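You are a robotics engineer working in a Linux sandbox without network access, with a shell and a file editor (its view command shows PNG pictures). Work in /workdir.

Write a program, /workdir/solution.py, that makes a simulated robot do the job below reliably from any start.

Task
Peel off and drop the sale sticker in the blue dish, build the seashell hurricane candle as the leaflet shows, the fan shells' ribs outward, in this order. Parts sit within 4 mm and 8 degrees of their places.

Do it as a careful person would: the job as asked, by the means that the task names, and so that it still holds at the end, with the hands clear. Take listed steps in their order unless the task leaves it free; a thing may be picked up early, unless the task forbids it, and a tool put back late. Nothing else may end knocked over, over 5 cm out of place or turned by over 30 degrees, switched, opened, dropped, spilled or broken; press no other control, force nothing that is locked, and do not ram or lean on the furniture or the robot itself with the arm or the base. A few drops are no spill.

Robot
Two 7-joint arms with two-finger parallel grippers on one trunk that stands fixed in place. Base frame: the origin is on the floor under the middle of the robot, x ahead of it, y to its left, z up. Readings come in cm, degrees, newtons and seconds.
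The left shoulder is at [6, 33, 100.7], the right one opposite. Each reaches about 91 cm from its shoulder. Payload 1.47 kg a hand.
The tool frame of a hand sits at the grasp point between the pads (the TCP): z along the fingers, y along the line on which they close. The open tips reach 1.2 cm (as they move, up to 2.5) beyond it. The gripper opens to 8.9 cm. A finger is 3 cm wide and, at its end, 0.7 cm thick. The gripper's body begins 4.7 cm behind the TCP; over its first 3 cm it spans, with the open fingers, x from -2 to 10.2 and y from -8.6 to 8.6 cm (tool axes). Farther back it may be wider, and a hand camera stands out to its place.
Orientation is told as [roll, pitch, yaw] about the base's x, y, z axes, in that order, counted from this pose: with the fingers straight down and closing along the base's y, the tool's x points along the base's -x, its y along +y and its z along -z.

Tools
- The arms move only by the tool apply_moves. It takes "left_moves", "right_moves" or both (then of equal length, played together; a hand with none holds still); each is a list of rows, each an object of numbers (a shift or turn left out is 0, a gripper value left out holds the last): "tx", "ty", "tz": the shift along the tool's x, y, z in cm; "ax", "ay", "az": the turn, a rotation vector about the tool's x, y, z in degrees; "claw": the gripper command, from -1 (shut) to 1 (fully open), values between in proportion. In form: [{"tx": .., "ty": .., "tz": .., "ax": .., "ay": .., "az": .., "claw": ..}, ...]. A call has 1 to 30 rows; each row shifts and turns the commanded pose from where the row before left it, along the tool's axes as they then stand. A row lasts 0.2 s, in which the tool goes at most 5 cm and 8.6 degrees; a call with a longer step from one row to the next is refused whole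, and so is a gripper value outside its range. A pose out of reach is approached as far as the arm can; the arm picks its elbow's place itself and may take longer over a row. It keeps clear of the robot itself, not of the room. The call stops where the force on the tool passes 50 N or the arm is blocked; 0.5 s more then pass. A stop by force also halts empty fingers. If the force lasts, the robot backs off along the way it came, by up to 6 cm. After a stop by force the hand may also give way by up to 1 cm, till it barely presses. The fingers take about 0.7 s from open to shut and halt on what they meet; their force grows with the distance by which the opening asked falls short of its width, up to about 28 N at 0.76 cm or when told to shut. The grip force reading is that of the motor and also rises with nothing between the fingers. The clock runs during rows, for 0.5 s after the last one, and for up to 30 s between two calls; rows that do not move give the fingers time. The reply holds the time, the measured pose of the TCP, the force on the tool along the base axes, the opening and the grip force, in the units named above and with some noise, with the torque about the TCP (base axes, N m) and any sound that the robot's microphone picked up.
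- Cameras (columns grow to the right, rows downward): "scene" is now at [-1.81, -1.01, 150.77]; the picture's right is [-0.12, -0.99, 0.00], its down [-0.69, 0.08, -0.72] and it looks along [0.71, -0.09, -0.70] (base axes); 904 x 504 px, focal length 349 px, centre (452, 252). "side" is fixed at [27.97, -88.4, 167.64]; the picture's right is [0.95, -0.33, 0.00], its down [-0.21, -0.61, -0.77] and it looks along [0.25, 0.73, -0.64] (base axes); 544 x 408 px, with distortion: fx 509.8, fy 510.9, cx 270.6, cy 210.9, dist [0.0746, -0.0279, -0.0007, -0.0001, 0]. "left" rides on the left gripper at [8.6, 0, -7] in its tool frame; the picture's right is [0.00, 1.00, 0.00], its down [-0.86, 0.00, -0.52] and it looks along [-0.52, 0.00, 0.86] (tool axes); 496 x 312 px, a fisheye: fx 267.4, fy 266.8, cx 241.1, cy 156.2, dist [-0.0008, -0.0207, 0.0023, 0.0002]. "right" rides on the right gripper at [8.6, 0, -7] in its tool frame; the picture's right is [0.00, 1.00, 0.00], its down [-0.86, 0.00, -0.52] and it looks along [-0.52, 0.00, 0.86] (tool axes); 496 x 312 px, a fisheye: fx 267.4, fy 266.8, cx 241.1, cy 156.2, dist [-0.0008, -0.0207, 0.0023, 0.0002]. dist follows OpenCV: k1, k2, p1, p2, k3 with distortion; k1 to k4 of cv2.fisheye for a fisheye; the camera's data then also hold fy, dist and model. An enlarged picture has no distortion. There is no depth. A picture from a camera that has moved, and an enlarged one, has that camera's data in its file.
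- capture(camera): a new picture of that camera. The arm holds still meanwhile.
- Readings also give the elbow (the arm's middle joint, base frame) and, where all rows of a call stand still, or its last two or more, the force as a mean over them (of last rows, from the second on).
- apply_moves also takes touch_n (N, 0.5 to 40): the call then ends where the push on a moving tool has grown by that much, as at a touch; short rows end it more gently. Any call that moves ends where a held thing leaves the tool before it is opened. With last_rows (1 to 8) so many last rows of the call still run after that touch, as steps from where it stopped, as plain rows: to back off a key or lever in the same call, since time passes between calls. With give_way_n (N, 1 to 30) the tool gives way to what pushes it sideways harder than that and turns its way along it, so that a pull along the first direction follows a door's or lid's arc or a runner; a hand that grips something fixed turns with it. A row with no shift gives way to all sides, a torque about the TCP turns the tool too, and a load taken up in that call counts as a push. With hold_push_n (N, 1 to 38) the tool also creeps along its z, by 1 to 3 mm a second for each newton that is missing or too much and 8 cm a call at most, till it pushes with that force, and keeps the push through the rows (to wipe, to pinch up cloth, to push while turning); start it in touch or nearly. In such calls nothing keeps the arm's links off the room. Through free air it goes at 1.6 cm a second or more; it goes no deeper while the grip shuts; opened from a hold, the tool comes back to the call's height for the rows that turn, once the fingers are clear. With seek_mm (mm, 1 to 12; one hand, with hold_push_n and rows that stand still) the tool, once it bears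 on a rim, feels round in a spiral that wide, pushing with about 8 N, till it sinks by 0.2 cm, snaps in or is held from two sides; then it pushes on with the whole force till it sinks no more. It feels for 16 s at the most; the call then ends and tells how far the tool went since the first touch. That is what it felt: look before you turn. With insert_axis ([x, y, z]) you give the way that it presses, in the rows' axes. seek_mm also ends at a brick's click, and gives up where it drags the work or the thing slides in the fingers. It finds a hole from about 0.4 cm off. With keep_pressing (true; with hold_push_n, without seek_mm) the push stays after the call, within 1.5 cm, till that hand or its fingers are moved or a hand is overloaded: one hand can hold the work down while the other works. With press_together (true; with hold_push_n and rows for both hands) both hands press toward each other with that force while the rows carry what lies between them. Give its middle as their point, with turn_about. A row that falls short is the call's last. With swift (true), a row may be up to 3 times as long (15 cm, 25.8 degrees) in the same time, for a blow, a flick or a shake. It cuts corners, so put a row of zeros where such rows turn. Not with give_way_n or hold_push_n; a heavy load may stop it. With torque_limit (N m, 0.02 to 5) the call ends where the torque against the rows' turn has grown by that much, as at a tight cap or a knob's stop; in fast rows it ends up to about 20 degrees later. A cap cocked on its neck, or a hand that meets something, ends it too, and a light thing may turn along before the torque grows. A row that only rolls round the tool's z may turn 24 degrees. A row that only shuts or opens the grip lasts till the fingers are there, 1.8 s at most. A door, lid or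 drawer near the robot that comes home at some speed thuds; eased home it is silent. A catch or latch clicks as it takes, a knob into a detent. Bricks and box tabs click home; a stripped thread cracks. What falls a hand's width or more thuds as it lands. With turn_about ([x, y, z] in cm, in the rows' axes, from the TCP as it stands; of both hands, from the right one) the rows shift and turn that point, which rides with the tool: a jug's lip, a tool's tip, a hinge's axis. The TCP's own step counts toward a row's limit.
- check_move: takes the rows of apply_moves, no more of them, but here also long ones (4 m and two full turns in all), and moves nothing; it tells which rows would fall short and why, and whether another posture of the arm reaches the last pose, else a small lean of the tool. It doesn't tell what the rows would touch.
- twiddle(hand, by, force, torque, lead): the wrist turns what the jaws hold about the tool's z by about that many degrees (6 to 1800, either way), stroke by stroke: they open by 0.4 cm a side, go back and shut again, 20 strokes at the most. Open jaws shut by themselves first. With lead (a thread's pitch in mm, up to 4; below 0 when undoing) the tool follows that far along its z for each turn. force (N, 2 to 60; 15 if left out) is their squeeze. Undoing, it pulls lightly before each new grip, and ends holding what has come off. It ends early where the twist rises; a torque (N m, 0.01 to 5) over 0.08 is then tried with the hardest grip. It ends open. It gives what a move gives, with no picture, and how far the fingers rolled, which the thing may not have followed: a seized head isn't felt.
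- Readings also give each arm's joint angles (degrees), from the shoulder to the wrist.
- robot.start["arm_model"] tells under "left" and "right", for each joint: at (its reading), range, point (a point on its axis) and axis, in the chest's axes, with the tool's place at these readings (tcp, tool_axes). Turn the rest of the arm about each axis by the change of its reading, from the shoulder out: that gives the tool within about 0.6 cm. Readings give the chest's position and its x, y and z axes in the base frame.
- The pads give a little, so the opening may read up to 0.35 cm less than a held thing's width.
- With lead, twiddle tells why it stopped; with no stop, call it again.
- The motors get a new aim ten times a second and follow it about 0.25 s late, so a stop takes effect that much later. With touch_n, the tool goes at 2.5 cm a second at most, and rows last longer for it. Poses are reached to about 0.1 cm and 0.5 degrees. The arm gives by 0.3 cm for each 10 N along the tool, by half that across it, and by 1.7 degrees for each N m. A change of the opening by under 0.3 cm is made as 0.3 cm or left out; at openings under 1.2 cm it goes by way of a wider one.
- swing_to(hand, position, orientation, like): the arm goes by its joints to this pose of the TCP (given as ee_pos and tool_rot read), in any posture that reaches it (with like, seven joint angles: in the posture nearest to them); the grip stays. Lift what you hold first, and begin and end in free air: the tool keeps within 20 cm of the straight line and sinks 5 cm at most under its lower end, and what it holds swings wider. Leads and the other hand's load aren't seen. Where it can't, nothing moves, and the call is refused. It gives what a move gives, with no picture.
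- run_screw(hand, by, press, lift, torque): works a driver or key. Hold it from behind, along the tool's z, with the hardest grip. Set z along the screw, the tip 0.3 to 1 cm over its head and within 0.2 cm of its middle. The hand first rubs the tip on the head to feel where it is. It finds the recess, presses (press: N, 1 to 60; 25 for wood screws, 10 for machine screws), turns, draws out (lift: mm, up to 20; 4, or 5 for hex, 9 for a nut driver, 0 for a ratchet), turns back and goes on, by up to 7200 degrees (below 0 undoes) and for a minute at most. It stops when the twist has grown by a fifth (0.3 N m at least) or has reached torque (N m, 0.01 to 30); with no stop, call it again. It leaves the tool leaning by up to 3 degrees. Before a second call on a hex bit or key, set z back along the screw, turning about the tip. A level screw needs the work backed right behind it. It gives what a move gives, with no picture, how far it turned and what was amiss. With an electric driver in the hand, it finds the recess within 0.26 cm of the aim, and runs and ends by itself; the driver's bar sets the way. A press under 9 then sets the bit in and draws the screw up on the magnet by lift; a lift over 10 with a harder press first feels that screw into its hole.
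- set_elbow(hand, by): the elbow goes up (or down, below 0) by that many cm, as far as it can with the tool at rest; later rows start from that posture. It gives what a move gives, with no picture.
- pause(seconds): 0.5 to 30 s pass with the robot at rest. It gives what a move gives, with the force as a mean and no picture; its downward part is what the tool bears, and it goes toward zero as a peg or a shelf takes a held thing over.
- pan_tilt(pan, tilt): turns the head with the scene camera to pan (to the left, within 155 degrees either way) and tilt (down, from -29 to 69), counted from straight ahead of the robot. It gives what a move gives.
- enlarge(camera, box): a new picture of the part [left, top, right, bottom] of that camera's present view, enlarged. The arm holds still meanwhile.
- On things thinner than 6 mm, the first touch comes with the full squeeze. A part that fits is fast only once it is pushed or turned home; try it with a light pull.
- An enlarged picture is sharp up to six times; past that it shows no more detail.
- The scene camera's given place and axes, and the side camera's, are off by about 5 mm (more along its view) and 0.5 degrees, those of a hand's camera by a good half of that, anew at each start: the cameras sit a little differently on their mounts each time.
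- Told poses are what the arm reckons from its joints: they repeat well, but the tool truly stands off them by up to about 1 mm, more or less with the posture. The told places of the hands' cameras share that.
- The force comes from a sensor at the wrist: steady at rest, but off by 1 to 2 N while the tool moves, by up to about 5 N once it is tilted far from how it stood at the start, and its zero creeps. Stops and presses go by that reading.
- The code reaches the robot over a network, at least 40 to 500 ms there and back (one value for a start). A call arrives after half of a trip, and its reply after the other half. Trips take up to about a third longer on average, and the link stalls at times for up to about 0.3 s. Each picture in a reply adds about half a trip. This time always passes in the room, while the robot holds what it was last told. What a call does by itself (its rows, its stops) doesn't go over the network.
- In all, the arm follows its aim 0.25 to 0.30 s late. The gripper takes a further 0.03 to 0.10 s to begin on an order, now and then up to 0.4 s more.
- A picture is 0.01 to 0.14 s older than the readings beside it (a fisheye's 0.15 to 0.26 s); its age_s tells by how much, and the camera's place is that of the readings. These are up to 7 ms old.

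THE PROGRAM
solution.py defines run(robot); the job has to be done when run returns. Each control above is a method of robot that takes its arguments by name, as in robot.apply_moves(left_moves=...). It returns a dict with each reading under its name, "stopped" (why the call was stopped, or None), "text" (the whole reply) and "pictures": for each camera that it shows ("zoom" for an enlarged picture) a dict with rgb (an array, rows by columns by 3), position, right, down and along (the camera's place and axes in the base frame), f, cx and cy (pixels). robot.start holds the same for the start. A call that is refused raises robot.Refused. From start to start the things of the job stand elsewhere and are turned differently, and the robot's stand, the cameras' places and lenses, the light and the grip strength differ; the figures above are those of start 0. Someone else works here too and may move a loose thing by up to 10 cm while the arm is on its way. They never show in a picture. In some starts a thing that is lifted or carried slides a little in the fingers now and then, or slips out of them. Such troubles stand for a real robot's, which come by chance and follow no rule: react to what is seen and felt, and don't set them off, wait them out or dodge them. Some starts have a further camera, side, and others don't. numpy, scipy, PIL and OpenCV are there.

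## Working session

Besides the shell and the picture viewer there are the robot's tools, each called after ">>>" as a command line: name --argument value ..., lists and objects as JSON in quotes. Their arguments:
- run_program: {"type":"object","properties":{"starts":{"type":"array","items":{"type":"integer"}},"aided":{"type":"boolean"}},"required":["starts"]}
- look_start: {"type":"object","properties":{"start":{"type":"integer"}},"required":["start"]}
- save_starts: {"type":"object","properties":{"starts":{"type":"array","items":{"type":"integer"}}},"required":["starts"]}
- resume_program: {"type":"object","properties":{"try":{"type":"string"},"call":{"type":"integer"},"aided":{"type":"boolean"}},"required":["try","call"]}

Start 0 reads:
time: 0.0
left_ee_pos: [34.77, 18.0, 120.81]
left_tool_rot: [0.0, 0.0, 0.0]
left_contact_force: [0.0, 0.0, 0.0]
left_ft_torque: [0.0, 0.0, 0.0]
left_opening: 8.89
left_grip_force: 0.0
left_joint angles: [44.0, -23.4, -11.1, 98.9, -4.5, 104.2, -147.3]
left_elbow: [1.69, 38.51, 129.61]
right_ee_pos: [36.09, -15.4, 119.65]
right_tool_rot: [0.1, -0.1, -0.2]
right_contact_force: [0.0, 0.0, 0.0]
right_ft_torque: [0.0, 0.0, 0.0]
right_opening: 8.89
right_grip_force: 0.0
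right_joint angles: [63.7, -22.1, -23.5, 98.2, -8.8, 101.9, -140.0]
right_elbow: [4.99, -39.82, 129.69]
chest position: [0.0, 0.01, 100.69]
chest axes: [[1.0, -0.0002, 0.0], [0.0002, 1.0, 0.0], [0.0, 0.0, 1.0]]
head pan, tilt: [-6.9, 44.2]
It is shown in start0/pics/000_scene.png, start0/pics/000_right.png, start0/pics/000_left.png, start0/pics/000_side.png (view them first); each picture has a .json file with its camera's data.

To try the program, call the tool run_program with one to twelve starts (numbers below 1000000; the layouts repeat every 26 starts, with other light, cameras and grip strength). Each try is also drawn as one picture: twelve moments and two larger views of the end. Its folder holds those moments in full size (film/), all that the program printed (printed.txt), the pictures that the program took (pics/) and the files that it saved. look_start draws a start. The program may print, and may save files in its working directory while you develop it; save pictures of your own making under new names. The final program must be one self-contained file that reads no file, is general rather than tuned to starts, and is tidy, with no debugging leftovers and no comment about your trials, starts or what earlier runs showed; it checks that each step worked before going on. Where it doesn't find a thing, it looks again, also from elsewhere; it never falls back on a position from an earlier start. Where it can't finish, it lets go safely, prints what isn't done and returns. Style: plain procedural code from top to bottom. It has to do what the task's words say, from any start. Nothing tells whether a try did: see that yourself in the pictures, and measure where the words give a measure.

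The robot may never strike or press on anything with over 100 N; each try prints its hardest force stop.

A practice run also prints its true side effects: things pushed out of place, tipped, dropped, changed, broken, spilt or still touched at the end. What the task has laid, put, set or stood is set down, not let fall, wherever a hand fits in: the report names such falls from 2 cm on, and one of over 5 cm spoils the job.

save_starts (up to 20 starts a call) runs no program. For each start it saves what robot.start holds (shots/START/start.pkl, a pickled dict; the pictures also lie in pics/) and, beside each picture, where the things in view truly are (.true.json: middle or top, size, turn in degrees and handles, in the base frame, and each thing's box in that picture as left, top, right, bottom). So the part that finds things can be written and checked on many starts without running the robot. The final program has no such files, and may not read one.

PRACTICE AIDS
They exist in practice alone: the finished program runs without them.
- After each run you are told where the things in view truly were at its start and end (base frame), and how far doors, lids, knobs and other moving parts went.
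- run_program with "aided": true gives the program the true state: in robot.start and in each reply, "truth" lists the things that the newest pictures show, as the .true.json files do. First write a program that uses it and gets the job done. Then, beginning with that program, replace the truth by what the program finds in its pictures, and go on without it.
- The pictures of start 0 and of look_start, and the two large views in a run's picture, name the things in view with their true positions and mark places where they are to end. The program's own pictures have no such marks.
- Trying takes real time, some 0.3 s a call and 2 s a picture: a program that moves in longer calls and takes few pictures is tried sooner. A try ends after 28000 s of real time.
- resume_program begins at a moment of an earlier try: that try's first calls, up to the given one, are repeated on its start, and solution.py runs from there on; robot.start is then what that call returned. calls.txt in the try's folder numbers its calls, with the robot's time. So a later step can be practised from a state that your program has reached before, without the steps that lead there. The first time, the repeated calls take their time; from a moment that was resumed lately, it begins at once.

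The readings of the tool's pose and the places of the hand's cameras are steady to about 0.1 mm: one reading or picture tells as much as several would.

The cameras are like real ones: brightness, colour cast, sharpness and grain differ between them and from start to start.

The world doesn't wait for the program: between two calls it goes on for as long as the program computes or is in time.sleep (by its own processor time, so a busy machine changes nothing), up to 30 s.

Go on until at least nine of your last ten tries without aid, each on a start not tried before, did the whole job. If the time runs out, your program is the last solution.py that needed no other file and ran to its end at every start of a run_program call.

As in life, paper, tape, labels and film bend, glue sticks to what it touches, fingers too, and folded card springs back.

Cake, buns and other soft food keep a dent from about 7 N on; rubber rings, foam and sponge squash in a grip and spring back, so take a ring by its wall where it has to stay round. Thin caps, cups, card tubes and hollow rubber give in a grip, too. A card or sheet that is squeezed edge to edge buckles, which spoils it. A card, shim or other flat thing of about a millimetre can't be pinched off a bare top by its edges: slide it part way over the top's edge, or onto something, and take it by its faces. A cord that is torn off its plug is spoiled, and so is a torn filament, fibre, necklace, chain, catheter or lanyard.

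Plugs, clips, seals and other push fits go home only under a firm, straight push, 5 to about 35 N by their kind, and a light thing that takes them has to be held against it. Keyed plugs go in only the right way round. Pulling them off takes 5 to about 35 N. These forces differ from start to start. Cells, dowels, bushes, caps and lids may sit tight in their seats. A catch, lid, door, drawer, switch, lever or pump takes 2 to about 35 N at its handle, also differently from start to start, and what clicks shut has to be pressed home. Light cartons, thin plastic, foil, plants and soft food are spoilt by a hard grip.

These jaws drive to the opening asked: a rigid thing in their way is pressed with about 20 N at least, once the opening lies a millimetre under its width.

```bash
cd /workdir; ls -laR . | head -50; for f in start0/pics/*.json; do echo $f; cat $f; echo; done; nproc; free -g; python3 -c "import numpy, scipy, cv2, PIL; print(numpy.__version__, scipy.__version__, cv2.__version__, PIL.__version__)"; pip list 2>/dev/null
```

```text
.:
total 16
drwxr-xr-x  4 agent agent 4096 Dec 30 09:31 .
drwxr-xr-x 22 root  root  4096 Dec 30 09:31 ..
drwxr-xr-x  2 agent agent 4096 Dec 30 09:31 pics
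drwxr-xr-x  3 agent agent 4096 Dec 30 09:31 start0

./pics:
total 8
drwxr-xr-x 2 agent agent 4096 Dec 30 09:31 .
drwxr-xr-x 4 agent agent 4096 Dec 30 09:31 ..

./start0:
total 12
drwxr-xr-x 3 agent agent 4096 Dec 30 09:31 .
drwxr-xr-x 4 agent agent 4096 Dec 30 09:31 ..
drwxr-xr-x 2 agent agent 4096 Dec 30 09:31 pics

./start0/pics:
total 1584
drwxr-xr-x 2 agent agent   4096 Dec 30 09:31 .
drwxr-xr-x 3 agent agent   4096 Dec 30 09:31 ..
-rw-r--r-- 1 agent agent    269 Jan  1  1970 000_left.json
-rw-r--r-- 1 agent agent 230951 Jan  1  1970 000_left.png
-rw-r--r-- 1 agent agent    268 Jan  1  1970 000_right.json
-rw-r--r-- 1 agent agent 257592 Jan  1  1970 000_right.png
-rw-r--r-- 1 agent agent    195 Jan  1  1970 000_scene.json
-rw-r--r-- 1 agent agent 711517 Jan  1  1970 000_scene.png
-rw-r--r-- 1 agent agent    275 Jan  1  1970 000_side.json
-rw-r--r-- 1 agent agent 392776 Jan  1  1970 000_side.png
start0/pics/000_left.json
{"position": [26.24, 17.98, 127.73], "right": [0.0015, 1.0, 0.0014], "down": [0.8564, -0.0021, 0.5164], "along": [0.5164, 0.0004, -0.8564], "f": 267.4, "cx": 241.1, "cy": 156.2, "fy": 266.8, "dist": [-0.0008, -0.0207, 0.0023, 0.0002], "model": "fisheye", "age_s": 0.23}
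start0/pics/000_right.json
{"position": [27.5, -15.35, 126.66], "right": [0.0041, 1.0, 0.0029], "down": [0.855, -0.0049, 0.5186], "along": [0.5186, 0.0003, -0.855], "f": 267.4, "cx": 241.1, "cy": 156.2, "fy": 266.8, "dist": [-0.0008, -0.0207, 0.0023, 0.0002], "model": "fisheye", "age_s": 0.191}
start0/pics/000_scene.json
{"position": [-1.81, -1.01, 150.77], "right": [-0.1196, -0.9928, 0.0], "down": [-0.6919, 0.0833, -0.7172], "along": [0.712, -0.0858, -0.6969], "f": 348.8, "cx": 452.0, "cy": 252.0, "age_s": 0.02}
start0/pics/000_side.json
{"position": [27.97, -88.4, 167.64], "right": [0.9453, -0.3262, 0.0], "down": [-0.2092, -0.6062, -0.7673], "along": [0.2503, 0.7253, -0.6413], "f": 509.8, "cx": 270.6, "cy": 210.9, "fy": 510.9, "dist": [0.0746, -0.0279, -0.0007, -0.0001, 0], "model": "radial", "age_s": 0.04}
2
               total        used        free      shared  buff/cache   available
Mem:               3           0           3           0           0           3
Swap:              0           0           0
2.3.5 1.16.1 4.12.0 12.3.0
```

View /workdir/start0/pics/000_scene.png

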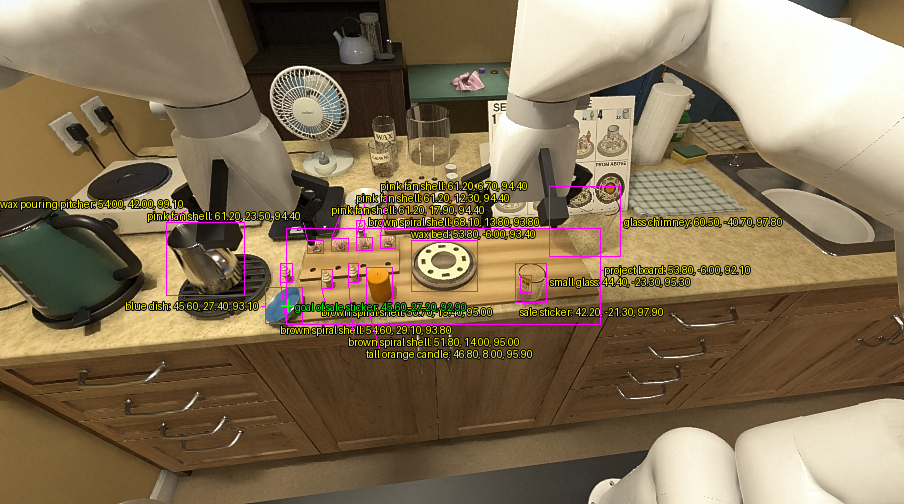

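View /workdir/start0/pics/000_right.png

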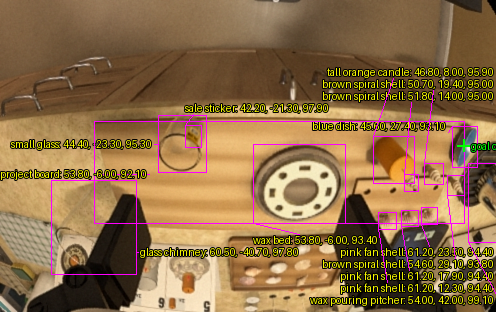

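View /workdir/start0/pics/000_left.png

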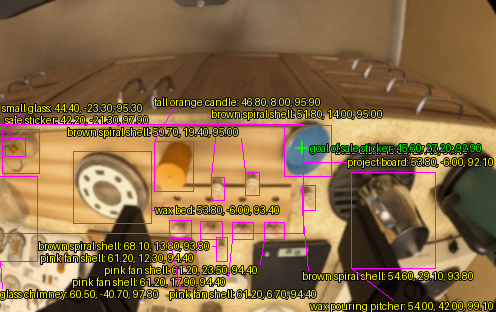

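View /workdir/start0/pics/000_side.png

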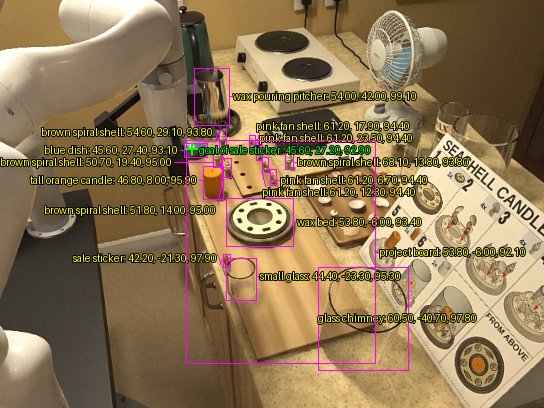

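>>> save_starts --starts '[0,1,2,3,4,5,6,7,8,9,10,11,12]'

```text
shots/0: start.pkl, pics/000_scene.true.json, pics/000_right.true.json, pics/000_left.true.json, pics/000_side.true.json
shots/1: start.pkl, pics/000_scene.true.json, pics/000_right.true.json, pics/000_left.true.json, pics/000_side.true.json
shots/2: start.pkl, pics/000_scene.true.json, pics/000_right.true.json, pics/000_left.true.json, pics/000_side.true.json
shots/3: start.pkl, pics/000_scene.true.json, pics/000_right.true.json, pics/000_left.true.json, pics/000_side.true.json
shots/4: start.pkl, pics/000_scene.true.json, pics/000_right.true.json, pics/000_left.true.json, pics/000_side.true.json
shots/5: start.pkl, pics/000_scene.true.json, pics/000_right.true.json, pics/000_left.true.json, pics/000_side.true.json
shots/6: start.pkl, pics/000_scene.true.json, pics/000_right.true.json, pics/000_left.true.json, pics/000_side.true.json
shots/7: start.pkl, pics/000_scene.true.json, pics/000_right.true.json, pics/000_left.true.json, pics/000_side.true.json
shots/8: start.pkl, pics/000_scene.true.json, pics/000_right.true.json, pics/000_left.true.json, pics/000_side.true.json
shots/9: start.pkl, pics/000_scene.true.json, pics/000_right.true.json, pics/000_left.true.json, pics/000_side.true.json
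shots/10: start.pkl, pics/000_scene.true.json, pics/000_right.true.json, pics/000_left.true.json, pics/000_side.true.json
shots/11: start.pkl, pics/000_scene.true.json, pics/000_right.true.json, pics/000_left.true.json, pics/000_side.true.json
shots/12: start.pkl, pics/000_scene.true.json, pics/000_right.true.json, pics/000_left.true.json, pics/000_side.true.json
```

>>> look_start --start 1

```text
time: 0.0
left_ee_pos: [33.55, 20.17, 120.93]
left_tool_rot: [0.0, 0.0, 0.0]
left_contact_force: [0.0, 0.0, 0.0]
left_ft_torque: [0.0, 0.0, 0.0]
left_opening: 8.88
left_grip_force: 0.0
left_joint angles: [75.6, -33.3, -29.1, 100.6, -16.3, 108.4, -134.7]
left_elbow: [5.39, 45.49, 127.7]
right_ee_pos: [37.85, -10.08, 121.99]
right_tool_rot: [0.0, 0.0, 0.0]
right_contact_force: [0.0, 0.0, 0.0]
right_ft_torque: [0.0, 0.0, 0.0]
right_opening: 8.88
right_grip_force: 0.1
right_joint angles: [38.9, -9.3, -2.7, 84.5, -0.4, 104.7, -143.8]
right_elbow: [6.5, -32.9, 130.49]
chest position: [-0.01, 0.0, 100.69]
chest axes: [[1.0, -0.0002, 0.0], [0.0002, 1.0, 0.0], [0.0, 0.0, 1.0]]
head pan, tilt: [0.2, 46.2]
pictures: runs/002_start1/pics/000_scene.png, runs/002_start1/pics/000_right.png, runs/002_start1/pics/000_left.png, runs/002_start1/pics/000_side.png
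```

>>> save_starts --starts '[13,14,15,16,17,18,19,20,21,22,23,24,25]'

```text
shots/13: start.pkl, pics/000_scene.true.json, pics/000_right.true.json, pics/000_left.true.json, pics/000_side.true.json
shots/14: start.pkl, pics/000_scene.true.json, pics/000_right.true.json, pics/000_left.true.json, pics/000_side.true.json
shots/15: start.pkl, pics/000_scene.true.json, pics/000_right.true.json, pics/000_left.true.json, pics/000_side.true.json
shots/16: start.pkl, pics/000_scene.true.json, pics/000_right.true.json, pics/000_left.true.json, pics/000_side.true.json
shots/17: start.pkl, pics/000_scene.true.json, pics/000_right.true.json, pics/000_left.true.json, pics/000_side.true.json
shots/18: start.pkl, pics/000_scene.true.json, pics/000_right.true.json, pics/000_left.true.json, pics/000_side.true.json
shots/19: start.pkl, pics/000_scene.true.json, pics/000_right.true.json, pics/000_left.true.json, pics/000_side.true.json
shots/20: start.pkl, pics/000_scene.true.json, pics/000_right.true.json, pics/000_left.true.json, pics/000_side.true.json
shots/21: start.pkl, pics/000_scene.true.json, pics/000_right.true.json, pics/000_left.true.json, pics/000_side.true.json
shots/22: start.pkl, pics/000_scene.true.json, pics/000_right.true.json, pics/000_left.true.json, pics/000_side.true.json
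shots/23: start.pkl, pics/000_scene.true.json, pics/000_right.true.json, pics/000_left.true.json, pics/000_side.true.json
shots/24: start.pkl, pics/000_scene.true.json, pics/000_right.true.json, pics/000_left.true.json, pics/000_side.true.json
shots/25: start.pkl, pics/000_scene.true.json, pics/000_right.true.json, pics/000_left.true.json, pics/000_side.true.json
```

```bash
cd /workdir; ls -R shots/0 runs; cat shots/0/pics/000_scene.true.json; python3 -c "
import pickle
s=pickle.load(open('shots/0/start.pkl','rb'))
for k,v in s.items():
    if k=='pictures':
        for c,p in v.items(): print(c,{a:(b.shape if a=='rgb' else b) for a,b in p.items()})
    else: print(k,v)
"
```

```text
runs:
002_start1

runs/002_start1:
pics

runs/002_start1/pics:
000_left.json
000_left.png
000_right.json
000_right.png
000_scene.json
000_scene.png
000_side.json
000_side.png

shots/0:
pics
start.pkl

shots/0/pics:
000_left.json
000_left.png
000_left.true.json
000_right.json
000_right.png
000_right.true.json
000_scene.json
000_scene.png
000_scene.true.json
000_side.json
000_side.png
000_side.true.json
{"time_s": 0.0, "things": [{"name": "sale sticker", "centre": [42.2, -21.3, 97.9], "size": [1.8, 4.6, 0.6], "yaw": -132.0, "tilt": 90, "foot_top_z": [95.6, 100.2], "box": [520, 275, 531, 292]}, {"name": "blue dish", "centre": [45.6, 27.4, 93.1], "size": [8.4, 8.2, 1.9], "yaw": 4.0, "tilt": 24, "foot_top_z": [90.4, 95.7], "box": [265, 287, 302, 323]}, {"name": "wax bed", "centre": [53.8, -6.0, 93.4], "size": [15.0, 15.0, 2.4], "yaw": -90.0, "tilt": 0, "foot_top_z": [92.2, 94.6], "box": [411, 240, 477, 291]}, {"name": "pink fan shell", "centre": [61.2, 23.5, 94.4], "size": [3.7, 1.0, 4.4], "yaw": -90.0, "tilt": 0, "foot_top_z": [92.2, 96.6], "box": [307, 240, 323, 253]}, {"name": "brown spiral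 shell", "centre": [54.6, 29.1, 93.8], "size": [2.1, 2.0, 5.6], "yaw": -178.0, "tilt": 0, "foot_top_z": [91.0, 96.6], "box": [280, 263, 292, 282]}, {"name": "pink fan shell", "centre": [61.2, 17.9, 94.4], "size": [3.7, 1.0, 4.4], "yaw": -90.0, "tilt": 0, "foot_top_z": [92.2, 96.6], "box": [331, 238, 348, 251]}, {"name": "brown spiral shell", "centre": [68.1, 13.8, 93.8], "size": [2.1, 2.0, 5.6], "yaw": -176.0, "tilt": 0, "foot_top_z": [91.0, 96.6], "box": [356, 220, 364, 237]}, {"name": "pink fan shell", "centre": [61.2, 12.3, 94.4], "size": [3.7, 1.0, 4.4], "yaw": -90.0, "tilt": 0, "foot_top_z": [92.2, 96.6], "box": [356, 237, 372, 250]}, {"name": "brown spiral shell", "centre": [51.8, 14.0, 95.0], "size": [2.1, 2.0, 5.6], "yaw": -135.0, "tilt": 0, "foot_top_z": [92.2, 97.8], "box": [348, 263, 358, 282]}, {"name": "pink fan shell", "centre": [61.2, 6.7, 94.4], "size": [3.7, 1.0, 4.4], "yaw": -90.0, "tilt": 0, "foot_top_z": [92.2, 96.6], "box": [380, 235, 395, 248]}, {"name": "brown spiral shell", "centre": [50.7, 19.4, 95.0], "size": [2.1, 2.0, 5.6], "yaw": -113.0, "tilt": 0, "foot_top_z": [92.2, 97.8], "box": [321, 269, 332, 288]}, {"name": "small glass", "centre": [44.4, -23.3, 95.3], "size": [5.6, 5.6, 6.2], "yaw": -132.0, "tilt": 0, "foot_top_z": [92.2, 98.4], "box": [515, 263, 546, 302]}, {"name": "tall orange candle", "centre": [46.8, 8.0, 95.9], "size": [4.5, 4.5, 7.5], "yaw": -90.0, "tilt": 0, "foot_top_z": [92.2, 99.7], "box": [366, 267, 392, 303]}, {"name": "glass chimney", "centre": [60.5, -40.7, 97.8], "size": [12.8, 12.8, 12.0], "yaw": -64.0, "tilt": 8, "foot_top_z": [90.8, 104.8], "box": [549, 186, 620, 256]}, {"name": "project board", "centre": [53.8, -6.0, 92.1], "size": [66.0, 22.6, 2.2], "yaw": -90.0, "tilt": 0, "foot_top_z": [91.0, 93.2], "box": [286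, 228, 600, 324]}, {"name": "wax pouring pitcher", "centre": [54.0, 42.0, 99.1], "size": [14.4, 9.9, 12.6], "yaw": -130.0, "tilt": 0, "foot_top_z": [92.8, 105.4], "handles": [[49.5, 36.6, 100.8]], "box": [166, 222, 244, 295]}]}stopped None
text time: 0.0
left_ee_pos: [34.77, 18.0, 120.81]
left_tool_rot: [0.0, 0.0, 0.0]
left_contact_force: [0.0, 0.0, 0.0]
left_ft_torque: [0.0, 0.0, 0.0]
left_opening: 8.89
left_grip_force: 0.0
left_joint angles: [44.0, -23.4, -11.1, 98.9, -4.5, 104.2, -147.3]
left_elbow: [1.69, 38.51, 129.61]
right_ee_pos: [36.09, -15.4, 119.65]
right_tool_rot: [0.1, -0.1, -0.2]
right_contact_force: [0.0, 0.0, 0.0]
right_ft_torque: [0.0, 0.0, 0.0]
right_opening: 8.89
right_grip_force: 0.0
right_joint angles: [63.7, -22.1, -23.5, 98.2, -8.8, 101.9, -140.0]
right_elbow: [4.99, -39.82, 129.69]
chest position: [0.0, 0.01, 100.69]
chest axes: [[1.0, -0.0002, 0.0], [0.0002, 1.0, 0.0], [0.0, 0.0, 1.0]]
head pan, tilt: [-6.9, 44.2]
time 0.0
left_ee_pos [34.77, 18.0, 120.81]
left_tool_rot [0.0, 0.0, 0.0]
left_contact_force [0.0, 0.0, 0.0]
left_ft_torque [0.0, 0.0, 0.0]
left_opening 8.89
left_grip_force 0.0
left_joint angles [44.0, -23.4, -11.1, 98.9, -4.5, 104.2, -147.3]
left_elbow [1.69, 38.51, 129.61]
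right_ee_pos [36.09, -15.4, 119.65]
right_tool_rot [0.1, -0.1, -0.2]
right_contact_force [0.0, 0.0, 0.0]
right_ft_torque [0.0, 0.0, 0.0]
right_opening 8.89
right_grip_force 0.0
right_joint angles [63.7, -22.1, -23.5, 98.2, -8.8, 101.9, -140.0]
right_elbow [4.99, -39.82, 129.69]
chest position [0.0, 0.01, 100.69]
chest axes [[1.0, -0.0002, 0.0], [0.0002, 1.0, 0.0], [0.0, 0.0, 1.0]]
head pan, tilt [-6.9, 44.2]
scene {'position': array([ -1.81,  -1.01, 150.77]), 'right': array([-0.1196, -0.9928,  0.    ]), 'down': array([-0.6919,  0.0833, -0.7172]), 'along': array([ 0.712 , -0.0858, -0.6969]), 'f': 348.8, 'cx': 452.0, 'cy': 252.0, 'age_s': 0.02, 'rgb': (504, 904, 3)}
right {'position': array([ 27.5 , -15.35, 126.66]), 'right': array([0.0041, 1.    , 0.0029]), 'down': array([ 0.855 , -0.0049,  0.5186]), 'along': array([ 5.186e-01,  3.000e-04, -8.550e-01]), 'f': 267.4, 'cx': 241.1, 'cy': 156.2, 'fy': 266.8, 'dist': array([-0.0008, -0.0207,  0.0023,  0.0002]), 'model': 'fisheye', 'age_s': 0.191, 'rgb': (312, 496, 3)}
left {'position': array([ 26.24,  17.98, 127.73]), 'right': array([0.0015, 1.    , 0.0014]), 'down': array([ 0.8564, -0.0021,  0.5164]), 'along': array([ 5.164e-01,  4.000e-04, -8.564e-01]), 'f': 267.4, 'cx': 241.1, 'cy': 156.2, 'fy': 266.8, 'dist': array([-0.0008, -0.0207,  0.0023,  0.0002]), 'model': 'fisheye', 'age_s': 0.23, 'rgb': (312, 496, 3)}
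side {'position': array([ 27.97, -88.4 , 167.64]), 'right': array([ 0.9453, -0.3262,  0.    ]), 'down': array([-0.2092, -0.6062, -0.7673]), 'along': array([ 0.2503,  0.7253, -0.6413]), 'f': 509.8, 'cx': 270.6, 'cy': 210.9, 'fy': 510.9, 'dist': array([ 0.0746, -0.0279, -0.0007, -0.0001,  0.    ]), 'model': 'radial', 'age_s': 0.04, 'rgb': (408, 544, 3)}
arm_model {'left': {'at': [44.04, -23.43, -11.08, 98.87, -4.53, 104.18, -147.27], 'range': [[-175.0, 175.0], [-116.0, 118.0], [-175.0, 175.0], [-3.0, 181.0], [-175.0, 175.0], [-95.0, 178.0], [-175.0, 175.0]], 'point': [[6.0, 33.0, 0.0], [6.0, 33.0, 0.0], [-2.37, 41.1, 26.88], [1.72, 38.54, 28.93], [28.4, 22.11, 44.79], [28.4, 22.11, 44.79], [34.79, 18.0, 35.08]], 'axis': [[0.0, 0.0, -1.0], [0.6952, 0.7188, 0.0], [0.2858, -0.2764, -0.9175], [0.5555, 0.828, -0.0764], [-0.8156, 0.5246, -0.2441], [0.5409, 0.8411, 0.0001], [0.0006, -0.0006, 1.0]], 'slides': [False, False, False, False, False, False, False], 'tcp': [34.78, 18.01, 20.1], 'tool_axes': [[-1.0, 0.0002, 0.0006], [0.0002, 1.0, 0.0006], [-0.0006, 0.0006, -1.0]]}, 'right': {'at': [63.68, -22.1, -23.54, 98.2, -8.83, 101.93, -139.99], 'range': [[-175.0, 175.0], [-116.0, 118.0], [-175.0, 175.0], [-3.0, 181.0], [-175.0, 175.0], [-95.0, 178.0], [-175.0, 175.0]], 'point': [[6.0, -33.0, 0.0], [6.0, -33.0, 0.0], [1.11, -42.88, 27.15], [4.97, -39.81, 28.96], [30.22, -20.3, 43.61], [30.22, -20.3, 43.61], [36.07, -15.41, 33.93]], 'axis': [[0.0, 0.0, 1.0], [-0.8964, 0.4433, 0.0], [-0.1668, -0.3372, 0.9265], [-0.6577, 0.7382, 0.1503], [0.7509, 0.6264, 0.2092], [-0.6407, 0.7678, 0.0002], [0.0018, 0.0018, -1.0]], 'slides': [False, False, False, False, False, False, False], 'tcp': [36.1, -15.39, 18.95], 'tool_axes': [[-1.0, 0.003, -0.0018], [0.003, 1.0, 0.0018], [0.0018, 0.0018, -1.0]]}}
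```

View /workdir/runs/002_start1/pics/000_scene.png

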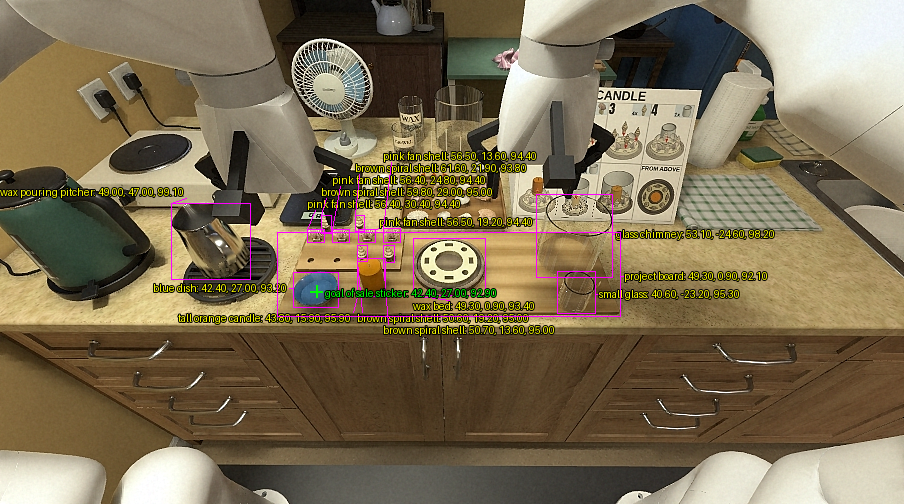

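```bash
cd /workdir; cat > tab.py <<'E'
import json,glob,pickle
for s in range(26):
    T={}
    for f in glob.glob(f'shots/{s}/pics/*.true.json'):
        for t in json.load(open(f))['things']:
            T[(t['name'],tuple(t['centre']))]=t
    st=pickle.load(open(f'shots/{s}/start.pkl','rb'))
    print('==',s,list(st['pictures']),st['chest position'],st['head pan, tilt'],st['left_ee_pos'],st['right_ee_pos'])
    for k in sorted(T):
        t=T[k]; print('   %-22s'%t['name'],t['centre'],t['size'],'yaw',t['yaw'],'tilt',t['tilt'],t['foot_top_z'])
E
python3 tab.py > tab.txt; head -180 tab.txt
```

```text
== 0 ['scene', 'right', 'left', 'side'] [0.0, 0.01, 100.69] [-6.9, 44.2] [34.77, 18.0, 120.81] [36.09, -15.4, 119.65]
   blue dish              [45.6, 27.4, 93.1] [8.4, 8.2, 1.9] yaw 4.0 tilt 24 [90.4, 95.7]
   brown spiral shell     [50.7, 19.4, 95.0] [2.1, 2.0, 5.6] yaw -113.0 tilt 0 [92.2, 97.8]
   brown spiral shell     [51.8, 14.0, 95.0] [2.1, 2.0, 5.6] yaw -135.0 tilt 0 [92.2, 97.8]
   brown spiral shell     [54.6, 29.1, 93.8] [2.1, 2.0, 5.6] yaw -178.0 tilt 0 [91.0, 96.6]
   brown spiral shell     [68.1, 13.8, 93.8] [2.1, 2.0, 5.6] yaw -176.0 tilt 0 [91.0, 96.6]
   glass chimney          [60.5, -40.7, 97.8] [12.8, 12.8, 12.0] yaw -64.0 tilt 8 [90.8, 104.8]
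   pink fan shell         [61.2, 6.7, 94.4] [3.7, 1.0, 4.4] yaw -90.0 tilt 0 [92.2, 96.6]
   pink fan shell         [61.2, 12.3, 94.4] [3.7, 1.0, 4.4] yaw -90.0 tilt 0 [92.2, 96.6]
   pink fan shell         [61.2, 17.9, 94.4] [3.7, 1.0, 4.4] yaw -90.0 tilt 0 [92.2, 96.6]
   pink fan shell         [61.2, 23.5, 94.4] [3.7, 1.0, 4.4] yaw -90.0 tilt 0 [92.2, 96.6]
   project board          [53.8, -6.0, 92.1] [66.0, 22.6, 2.2] yaw -90.0 tilt 0 [91.0, 93.2]
   sale sticker           [42.2, -21.3, 97.9] [1.8, 4.6, 0.6] yaw -132.0 tilt 90 [95.6, 100.2]
   small glass            [44.4, -23.3, 95.3] [5.6, 5.6, 6.2] yaw -132.0 tilt 0 [92.2, 98.4]
   tall orange candle     [46.8, 8.0, 95.9] [4.5, 4.5, 7.5] yaw -90.0 tilt 0 [92.2, 99.7]
   wax bed                [53.8, -6.0, 93.4] [15.0, 15.0, 2.4] yaw -90.0 tilt 0 [92.2, 94.6]
   wax pouring pitcher    [54.0, 42.0, 99.1] [14.4, 9.9, 12.6] yaw -130.0 tilt 0 [92.8, 105.4]
== 1 ['scene', 'right', 'left', 'side'] [-0.01, 0.0, 100.69] [0.2, 46.2] [33.55, 20.17, 120.93] [37.85, -10.08, 121.99]
   blue dish              [42.4, 27.0, 93.2] [8.4, 8.2, 1.9] yaw -89.0 tilt 0 [92.2, 94.1]
   brown spiral shell     [50.6, 19.2, 95.0] [2.1, 2.0, 5.6] yaw -89.0 tilt 0 [92.2, 97.8]
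   brown spiral shell     [50.7, 13.6, 95.0] [2.1, 2.0, 5.6] yaw -89.0 tilt 0 [92.2, 97.8]
   brown spiral shell     [59.8, 29.0, 95.0] [2.1, 2.0, 5.6] yaw 175.0 tilt 0 [92.2, 97.8]
   brown spiral shell     [61.6, 21.9, 93.8] [2.1, 2.0, 5.6] yaw -68.0 tilt 0 [91.0, 96.6]
   glass chimney          [53.1, -24.6, 98.2] [12.8, 12.8, 12.0] yaw -89.0 tilt 0 [92.2, 104.2]
   pink fan shell         [56.4, 24.8, 94.4] [3.7, 1.0, 4.4] yaw -89.0 tilt 0 [92.2, 96.6]
   pink fan shell         [56.4, 30.4, 94.4] [3.7, 1.0, 4.4] yaw -89.0 tilt 0 [92.2, 96.6]
   pink fan shell         [56.5, 13.6, 94.4] [3.7, 1.0, 4.4] yaw -89.0 tilt 0 [92.2, 96.6]
   pink fan shell         [56.5, 19.2, 94.4] [3.7, 1.0, 4.4] yaw -89.0 tilt 0 [92.2, 96.6]
   project board          [49.3, 0.9, 92.1] [66.0, 22.6, 2.2] yaw -89.0 tilt 0 [91.0, 93.2]
   sale sticker           [38.8, -25.7, 97.9] [1.8, 4.6, 0.6] yaw -36.0 tilt 90 [95.6, 100.2]
   small glass            [40.6, -23.2, 95.3] [5.6, 5.6, 6.2] yaw -36.0 tilt 0 [92.2, 98.4]
   tall orange candle     [43.8, 15.9, 95.9] [4.5, 4.5, 7.5] yaw 164.0 tilt 0 [92.2, 99.7]
   wax bed                [49.3, 0.9, 93.4] [15.0, 15.0, 2.4] yaw -89.0 tilt 0 [92.2, 94.6]
   wax pouring pitcher    [49.0, 47.0, 99.1] [14.4, 9.9, 12.6] yaw -130.0 tilt 0 [92.8, 105.4]
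== 2 ['scene', 'right', 'left', 'side'] [-0.01, 0.01, 100.69] [-13.6, 45.5] [38.02, 9.61, 121.74] [34.07, -19.4, 123.14]
   blue dish              [47.2, 19.9, 93.2] [8.4, 8.2, 1.9] yaw -13.0 tilt 0 [92.2, 94.1]
   brown spiral shell     [48.2, 10.0, 95.0] [2.1, 2.0, 5.6] yaw 109.0 tilt 0 [92.2, 97.8]
   brown spiral shell     [55.3, 12.9, 95.0] [2.1, 2.0, 5.6] yaw -90.0 tilt 0 [92.2, 97.8]
   brown spiral shell     [57.9, 23.5, 93.8] [2.1, 2.0, 5.6] yaw 39.0 tilt 0 [91.0, 96.6]
   brown spiral shell     [60.5, -24.9, 95.0] [2.1, 2.0, 5.6] yaw -5.0 tilt 0 [92.2, 97.8]
   glass chimney          [52.6, -38.1, 98.2] [12.8, 12.8, 12.0] yaw 51.0 tilt 0 [92.2, 104.2]
   pink fan shell         [61.2, 1.7, 94.4] [3.7, 1.0, 4.4] yaw -90.0 tilt 0 [92.2, 96.6]
   pink fan shell         [61.2, 7.3, 94.4] [3.7, 1.0, 4.4] yaw -90.0 tilt 0 [92.2, 96.6]
   pink fan shell         [61.2, 12.9, 94.4] [3.7, 1.0, 4.4] yaw -90.0 tilt 0 [92.2, 96.6]
   pink fan shell         [61.2, 18.5, 94.4] [3.7, 1.0, 4.4] yaw -90.0 tilt 0 [92.2, 96.6]
   project board          [53.8, -11.0, 92.1] [66.0, 22.6, 2.2] yaw -90.0 tilt 0 [91.0, 93.2]
   sale sticker           [45.3, -24.8, 97.9] [1.8, 4.6, 0.6] yaw -90.0 tilt 90 [95.6, 100.2]
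   small glass            [48.3, -24.8, 95.3] [5.6, 5.6, 6.2] yaw -90.0 tilt 0 [92.2, 98.4]
   tall orange candle     [44.4, 4.5, 95.9] [4.5, 4.5, 7.5] yaw 79.0 tilt 0 [92.2, 99.7]
   wax bed                [53.8, -11.0, 93.4] [15.0, 15.0, 2.4] yaw -90.0 tilt 0 [92.2, 94.6]
   wax pouring pitcher    [54.0, 37.0, 99.1] [14.4, 9.9, 12.6] yaw -130.0 tilt 0 [92.8, 105.4]
== 3 ['scene', 'right', 'left', 'side'] [0.01, -0.0, 100.68] [-6.5, 44.1] [36.23, 14.76, 120.42] [33.76, -19.88, 126.88]
   blue dish              [45.5, 20.5, 93.2] [8.4, 8.2, 1.9] yaw -63.0 tilt 0 [92.2, 94.1]
   brown spiral shell     [51.9, 9.4, 95.0] [2.1, 2.0, 5.6] yaw -25.0 tilt 0 [92.2, 97.8]
   brown spiral shell     [58.7, 29.9, 93.8] [2.1, 2.0, 5.6] yaw -63.0 tilt 0 [91.0, 96.6]
   brown spiral shell     [66.1, 12.3, 93.8] [2.1, 2.0, 5.6] yaw 83.0 tilt 0 [91.0, 96.6]
   brown spiral shell     [71.2, 12.2, 93.8] [2.1, 2.0, 5.6] yaw -36.0 tilt 0 [91.0, 96.6]
   glass chimney          [60.1, -39.0, 97.9] [12.8, 12.8, 12.0] yaw 1.0 tilt 9 [90.7, 105.2]
   pink fan shell         [61.2, 6.7, 94.4] [3.7, 1.0, 4.4] yaw -90.0 tilt 0 [92.2, 96.6]
   pink fan shell         [61.2, 12.3, 94.4] [3.7, 1.0, 4.4] yaw -90.0 tilt 0 [92.2, 96.6]
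   pink fan shell         [61.2, 17.9, 94.4] [3.7, 1.0, 4.4] yaw -90.0 tilt 0 [92.2, 96.6]
   pink fan shell         [61.2, 23.5, 94.4] [3.7, 1.0, 4.4] yaw -90.0 tilt 0 [92.2, 96.6]
   project board          [53.8, -6.0, 92.1] [66.0, 22.6, 2.2] yaw -90.0 tilt 0 [91.0, 93.2]
   sale sticker           [44.7, -24.0, 97.9] [1.8, 4.6, 0.6] yaw -164.0 tilt 90 [95.6, 100.2]
   small glass            [45.5, -26.9, 95.3] [5.6, 5.6, 6.2] yaw -164.0 tilt 0 [92.2, 98.4]
   tall orange candle     [46.8, 8.0, 95.9] [4.5, 4.5, 7.5] yaw -90.0 tilt 0 [92.2, 99.7]
   wax bed                [53.8, -6.0, 93.4] [15.0, 15.0, 2.4] yaw -90.0 tilt 0 [92.2, 94.6]
   wax pouring pitcher    [54.0, 42.0, 99.1] [14.4, 9.9, 12.6] yaw -130.0 tilt 0 [92.8, 105.4]
== 4 ['scene', 'right', 'left', 'side'] [-0.02, 0.01, 100.69] [-2.8, 46.5] [28.3, 52.12, 124.06] [34.67, -18.27, 126.85]
   blue dish              [52.1, 23.3, 93.2] [8.4, 8.2, 1.9] yaw 18.0 tilt 0 [92.2, 94.1]
   brown spiral shell     [55.8, 13.7, 95.0] [2.1, 2.0, 5.6] yaw 116.0 tilt 0 [92.2, 97.8]
   brown spiral shell     [60.1, 28.0, 93.8] [2.1, 2.0, 5.6] yaw 73.0 tilt 0 [91.0, 96.6]
   brown spiral shell     [72.2, 11.0, 93.8] [2.1, 2.0, 5.6] yaw -81.0 tilt 0 [91.0, 96.6]
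   brown spiral shell     [74.8, 15.3, 93.8] [2.1, 2.0, 5.6] yaw -91.0 tilt 0 [91.0, 96.6]
   glass chimney          [65.2, -33.9, 98.2] [12.8, 12.8, 12.0] yaw 173.0 tilt 0 [92.2, 104.2]Traceback (most recent call last):
  File "/workdir/tab.py", line 10, in <module>
    t=T[k]; print('   %-22s'%t['name'],t['centre'],t['size'],'yaw',t['yaw'],'tilt',t['tilt'],t['foot_top_z'])
                                                   ~^^^^^^^^
KeyError: 'size'
```

```bash
cd /workdir; mkdir -p v; cat > mont.py <<'E'
import pickle,numpy as np,cv2
ims=[]
for s in range(26):
    st=pickle.load(open(f'shots/{s}/start.pkl','rb'))
    im=st['pictures']['scene']['rgb'][:,:,::-1].copy()
    im=im[60:380,130:790].copy()
    cv2.putText(im,str(s),(5,25),0,0.9,(0,0,255),2)
    ims.append(im)
for k in range(0,26,9):
    g=ims[k:k+9]
    while len(g)<9: g.append(np.zeros_like(ims[0]))
    cv2.imwrite(f'v/m{k}.png',np.vstack([np.hstack(g[i*3:i*3+3]) for i in range(3)]))
E
python3 mont.py
```

```text
(no output)
```

View /workdir/v/m0.png

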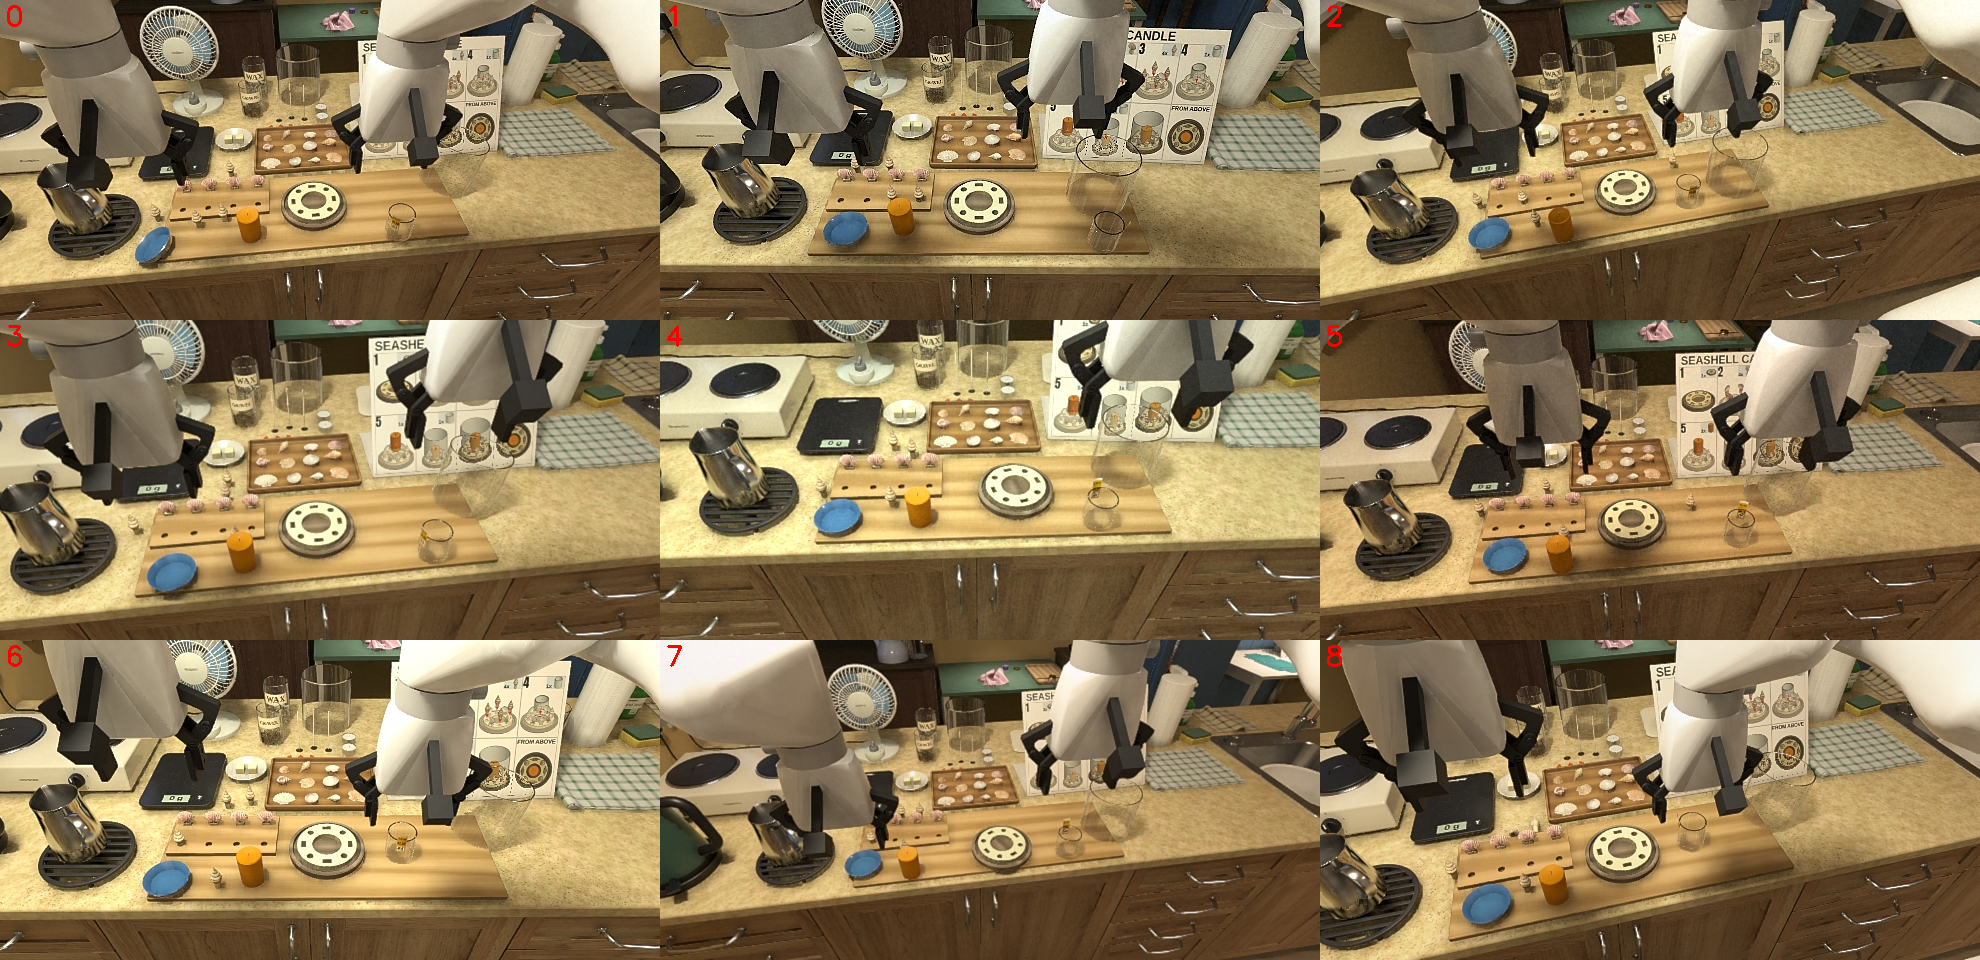

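```bash
cd /workdir; cat > tab.py <<'E'
import json,glob,pickle,numpy as np
for s in range(26):
    T={}
    for f in glob.glob(f'shots/{s}/pics/*.true.json'):
        for t in json.load(open(f))['things']:
            if 'centre' not in t or 'size' not in t: print('odd',s,t); continue
            T[(t['name'],tuple(t['centre']))]=t
    st=pickle.load(open(f'shots/{s}/start.pkl','rb'))
    bed=[t for t in T.values() if t['name']=='wax bed'][0]
    a=np.radians(bed['yaw']+90); R=np.array([[np.cos(a),np.sin(a)],[-np.sin(a),np.cos(a)]])
    print('==',s,'side' in st['pictures'],'f',st['pictures']['scene']['f'],st['pictures']['left']['f'],'bed',bed['centre'],bed['yaw'])
    out={}
    for k in sorted(T):
        t=T[k]; p=R@(np.array(t['centre'][:2])-bed['centre'][:2])
        if t['name'] in('wax bed','project board','wax pouring pitcher'): continue
        out.setdefault(t['name'].split()[-2]+t['name'].split()[-1][:2],[]).append('(%.1f,%.1f,%.1f%s%s)'%(p[0],p[1],t['centre'][2],' t%d'%t['tilt'] if t['tilt'] not in(0,90) else '',' y%d'%t['yaw'] if 'glass' in t['name'] and 'small' in t['name'] else ''))
    fan=out.pop('fansh',[])
    out.pop('salest',None)
    print('   ',' '.join(k+':'+''.join(v) for k,v in out.items()), 'fan',len(fan), fan[0] if fan else '')
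E
python3 tab.py
```

```text
== 0 True f 348.8 267.4 bed [53.8, -6.0, 93.4] -90.0
    bluedi:(-8.2,33.4,93.1 t24) spiralsh:(-3.1,25.4,95.0)(-2.0,20.0,95.0)(0.8,35.1,93.8)(14.3,19.8,93.8) glassch:(6.7,-34.7,97.8 t8) smallgl:(-9.4,-17.3,95.3 y-132) orangeca:(-7.0,14.0,95.9) fan 4 (7.4,12.7,94.4)
== 1 True f 362.3 267.4 bed [49.3, 0.9, 93.4] -89.0
    bluedi:(-6.4,26.2,93.2) spiralsh:(1.6,18.3,95.0)(1.6,12.7,95.0)(11.0,27.9,95.0)(12.7,20.8,93.8) glassch:(3.4,-25.6,98.2) smallgl:(-9.1,-23.9,95.3 y-36) orangeca:(-5.2,15.1,95.9) fan 4 (7.5,23.8,94.4)
== 2 True f 330.3 267.4 bed [53.8, -11.0, 93.4] -90.0
    bluedi:(-6.6,30.9,93.2) spiralsh:(-5.6,21.0,95.0)(1.5,23.9,95.0)(4.1,34.5,93.8)(6.7,-13.9,95.0) glassch:(-1.2,-27.1,98.2) smallgl:(-5.5,-13.8,95.3 y-90) orangeca:(-9.4,15.5,95.9) fan 4 (7.4,12.7,94.4)
== 3 True f 407.9 267.4 bed [53.8, -6.0, 93.4] -90.0
    bluedi:(-8.3,26.5,93.2) spiralsh:(-1.9,15.4,95.0)(4.9,35.9,93.8)(12.3,18.3,93.8)(17.4,18.2,93.8) glassch:(6.3,-33.0,97.9 t9) smallgl:(-8.3,-20.9,95.3 y-164) orangeca:(-7.0,14.0,95.9) fan 4 (7.4,12.7,94.4)
odd 4 {'name': 'kettle lid', 'centre': [60.1, 69.4, 112.5], 'handles': [[60.0, 71.1, 114.8]], 'moves': 'turns', 'axis': [1.0, 0.0, 0.0], 'pivot': [60.0, 63.6, 112.5], 'now': -0.0, 'shut_open': [0.0, 82.0]}
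odd 4 {'name': 'kettle switch', 'centre': [50.4, 64.2, 94.8], 'handles': [[49.9, 64.0, 95.2]], 'moves': 'turns', 'axis': [0.5, -0.87, 0.0], 'pivot': [53.7, 66.2, 94.8], 'now': 0.0, 'shut_open': [0.0, 14.0]}
odd 4 {'name': 'kettle lid', 'centre': [60.1, 69.4, 112.5], 'handles': [[60.0, 71.1, 114.8]], 'moves': 'turns', 'axis': [1.0, 0.0, 0.0], 'pivot': [60.0, 63.6, 112.5], 'now': -0.0, 'shut_open': [0.0, 82.0], 'box': [0, 129, 44, 167]}
odd 4 {'name': 'kettle switch', 'centre': [50.4, 64.2, 94.8], 'handles': [[49.9, 64.0, 95.2]], 'moves': 'turns', 'axis': [0.5, -0.87, 0.0], 'pivot': [53.7, 66.2, 94.8], 'now': 0.0, 'shut_open': [0.0, 14.0], 'box': [61, 252, 79, 274]}
odd 4 {'name': 'kettle lid', 'centre': [60.1, 69.4, 112.5], 'handles': [[60.0, 71.1, 114.8]], 'moves': 'turns', 'axis': [1.0, 0.0, 0.0], 'pivot': [60.0, 63.6, 112.5], 'now': -0.0, 'shut_open': [0.0, 82.0]}
odd 4 {'name': 'kettle switch', 'centre': [50.4, 64.2, 94.8], 'handles': [[49.9, 64.0, 95.2]], 'moves': 'turns', 'axis': [0.5, -0.87, 0.0], 'pivot': [53.7, 66.2, 94.8], 'now': 0.0, 'shut_open': [0.0, 14.0], 'box': [516, 152, 522, 167]}
odd 4 {'name': 'kettle lid', 'centre': [60.1, 69.4, 112.5], 'handles': [[60.0, 71.1, 114.8]], 'moves': 'turns', 'axis': [1.0, 0.0, 0.0], 'pivot': [60.0, 63.6, 112.5], 'now': -0.0, 'shut_open': [0.0, 82.0], 'box': [305, 290, 362, 329]}
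odd 4 {'name': 'kettle switch', 'centre': [50.4, 64.2, 94.8], 'handles': [[49.9, 64.0, 95.2]], 'moves': 'turns', 'axis': [0.5, -0.87, 0.0], 'pivot': [53.7, 66.2, 94.8], 'now': 0.0, 'shut_open': [0.0, 14.0], 'box': [296, 191, 315, 212]}
== 4 True f 414.4 267.4 bed [58.5, -10.5, 93.4] 15.0
    bluedi:(34.3,-2.6,93.2) spiralsh:(24.1,-3.7,95.0)(36.8,-11.5,93.8)(17.2,-18.8,93.8)(20.7,-22.4,93.8) glassch:(-24.3,-0.4,98.2) smallgl:(-12.1,11.5,95.3 y102) orangeca:(19.6,1.7,95.9) fan 4 (14.6,-11.9,94.4)
== 5 True f 367.1 267.4 bed [53.8, -6.0, 93.4] -90.0
    bluedi:(-6.6,26.2,93.2) spiralsh:(-2.9,14.5,95.0)(3.5,-13.8,95.0)(8.1,34.0,93.8)(14.3,19.4,93.8) glassch:(6.5,-35.2,97.8 t8) scallopsh:(18.0,9.8,92.0) smallgl:(-6.3,-22.0,95.3 y67) orangeca:(-9.6,14.9,95.9) fan 4 (7.4,12.7,94.4)
== 6 True f 401.6 267.4 bed [53.8, -1.0, 93.4] -90.0
    bluedi:(-7.9,29.7,93.2) spiralsh:(-8.8,20.2,95.0)(1.5,29.5,95.0)(15.3,22.5,93.8)(16.4,17.3,93.8) glassch:(7.3,-33.6,97.8 t8) smallgl:(-0.5,-14.4,95.3 y-102) orangeca:(-7.0,14.0,95.9) whelksh:(17.2,-1.8,92.3) fan 4 (7.4,12.7,94.4)
== 7 True f 323.2 267.4 bed [53.9, -13.7, 93.4] 28.0Traceback (most recent call last):
  File "/workdir/tab.py", line 16, in <module>
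    out.setdefault(t['name'].split()[-2]+t['name'].split()[-1][:2],[]).append('(%.1f,%.1f,%.1f%s%s)'%(p[0],p[1],t['centre'][2],' t%d'%t['tilt'] if t['tilt'] not in(0,90) else '',' y%d'%t['yaw'] if 'glass' in t['name'] and 'small' in t['name'] else ''))
                   ~~~~~~~~~~~~~~~~~^^^^
IndexError: list index out of range
```

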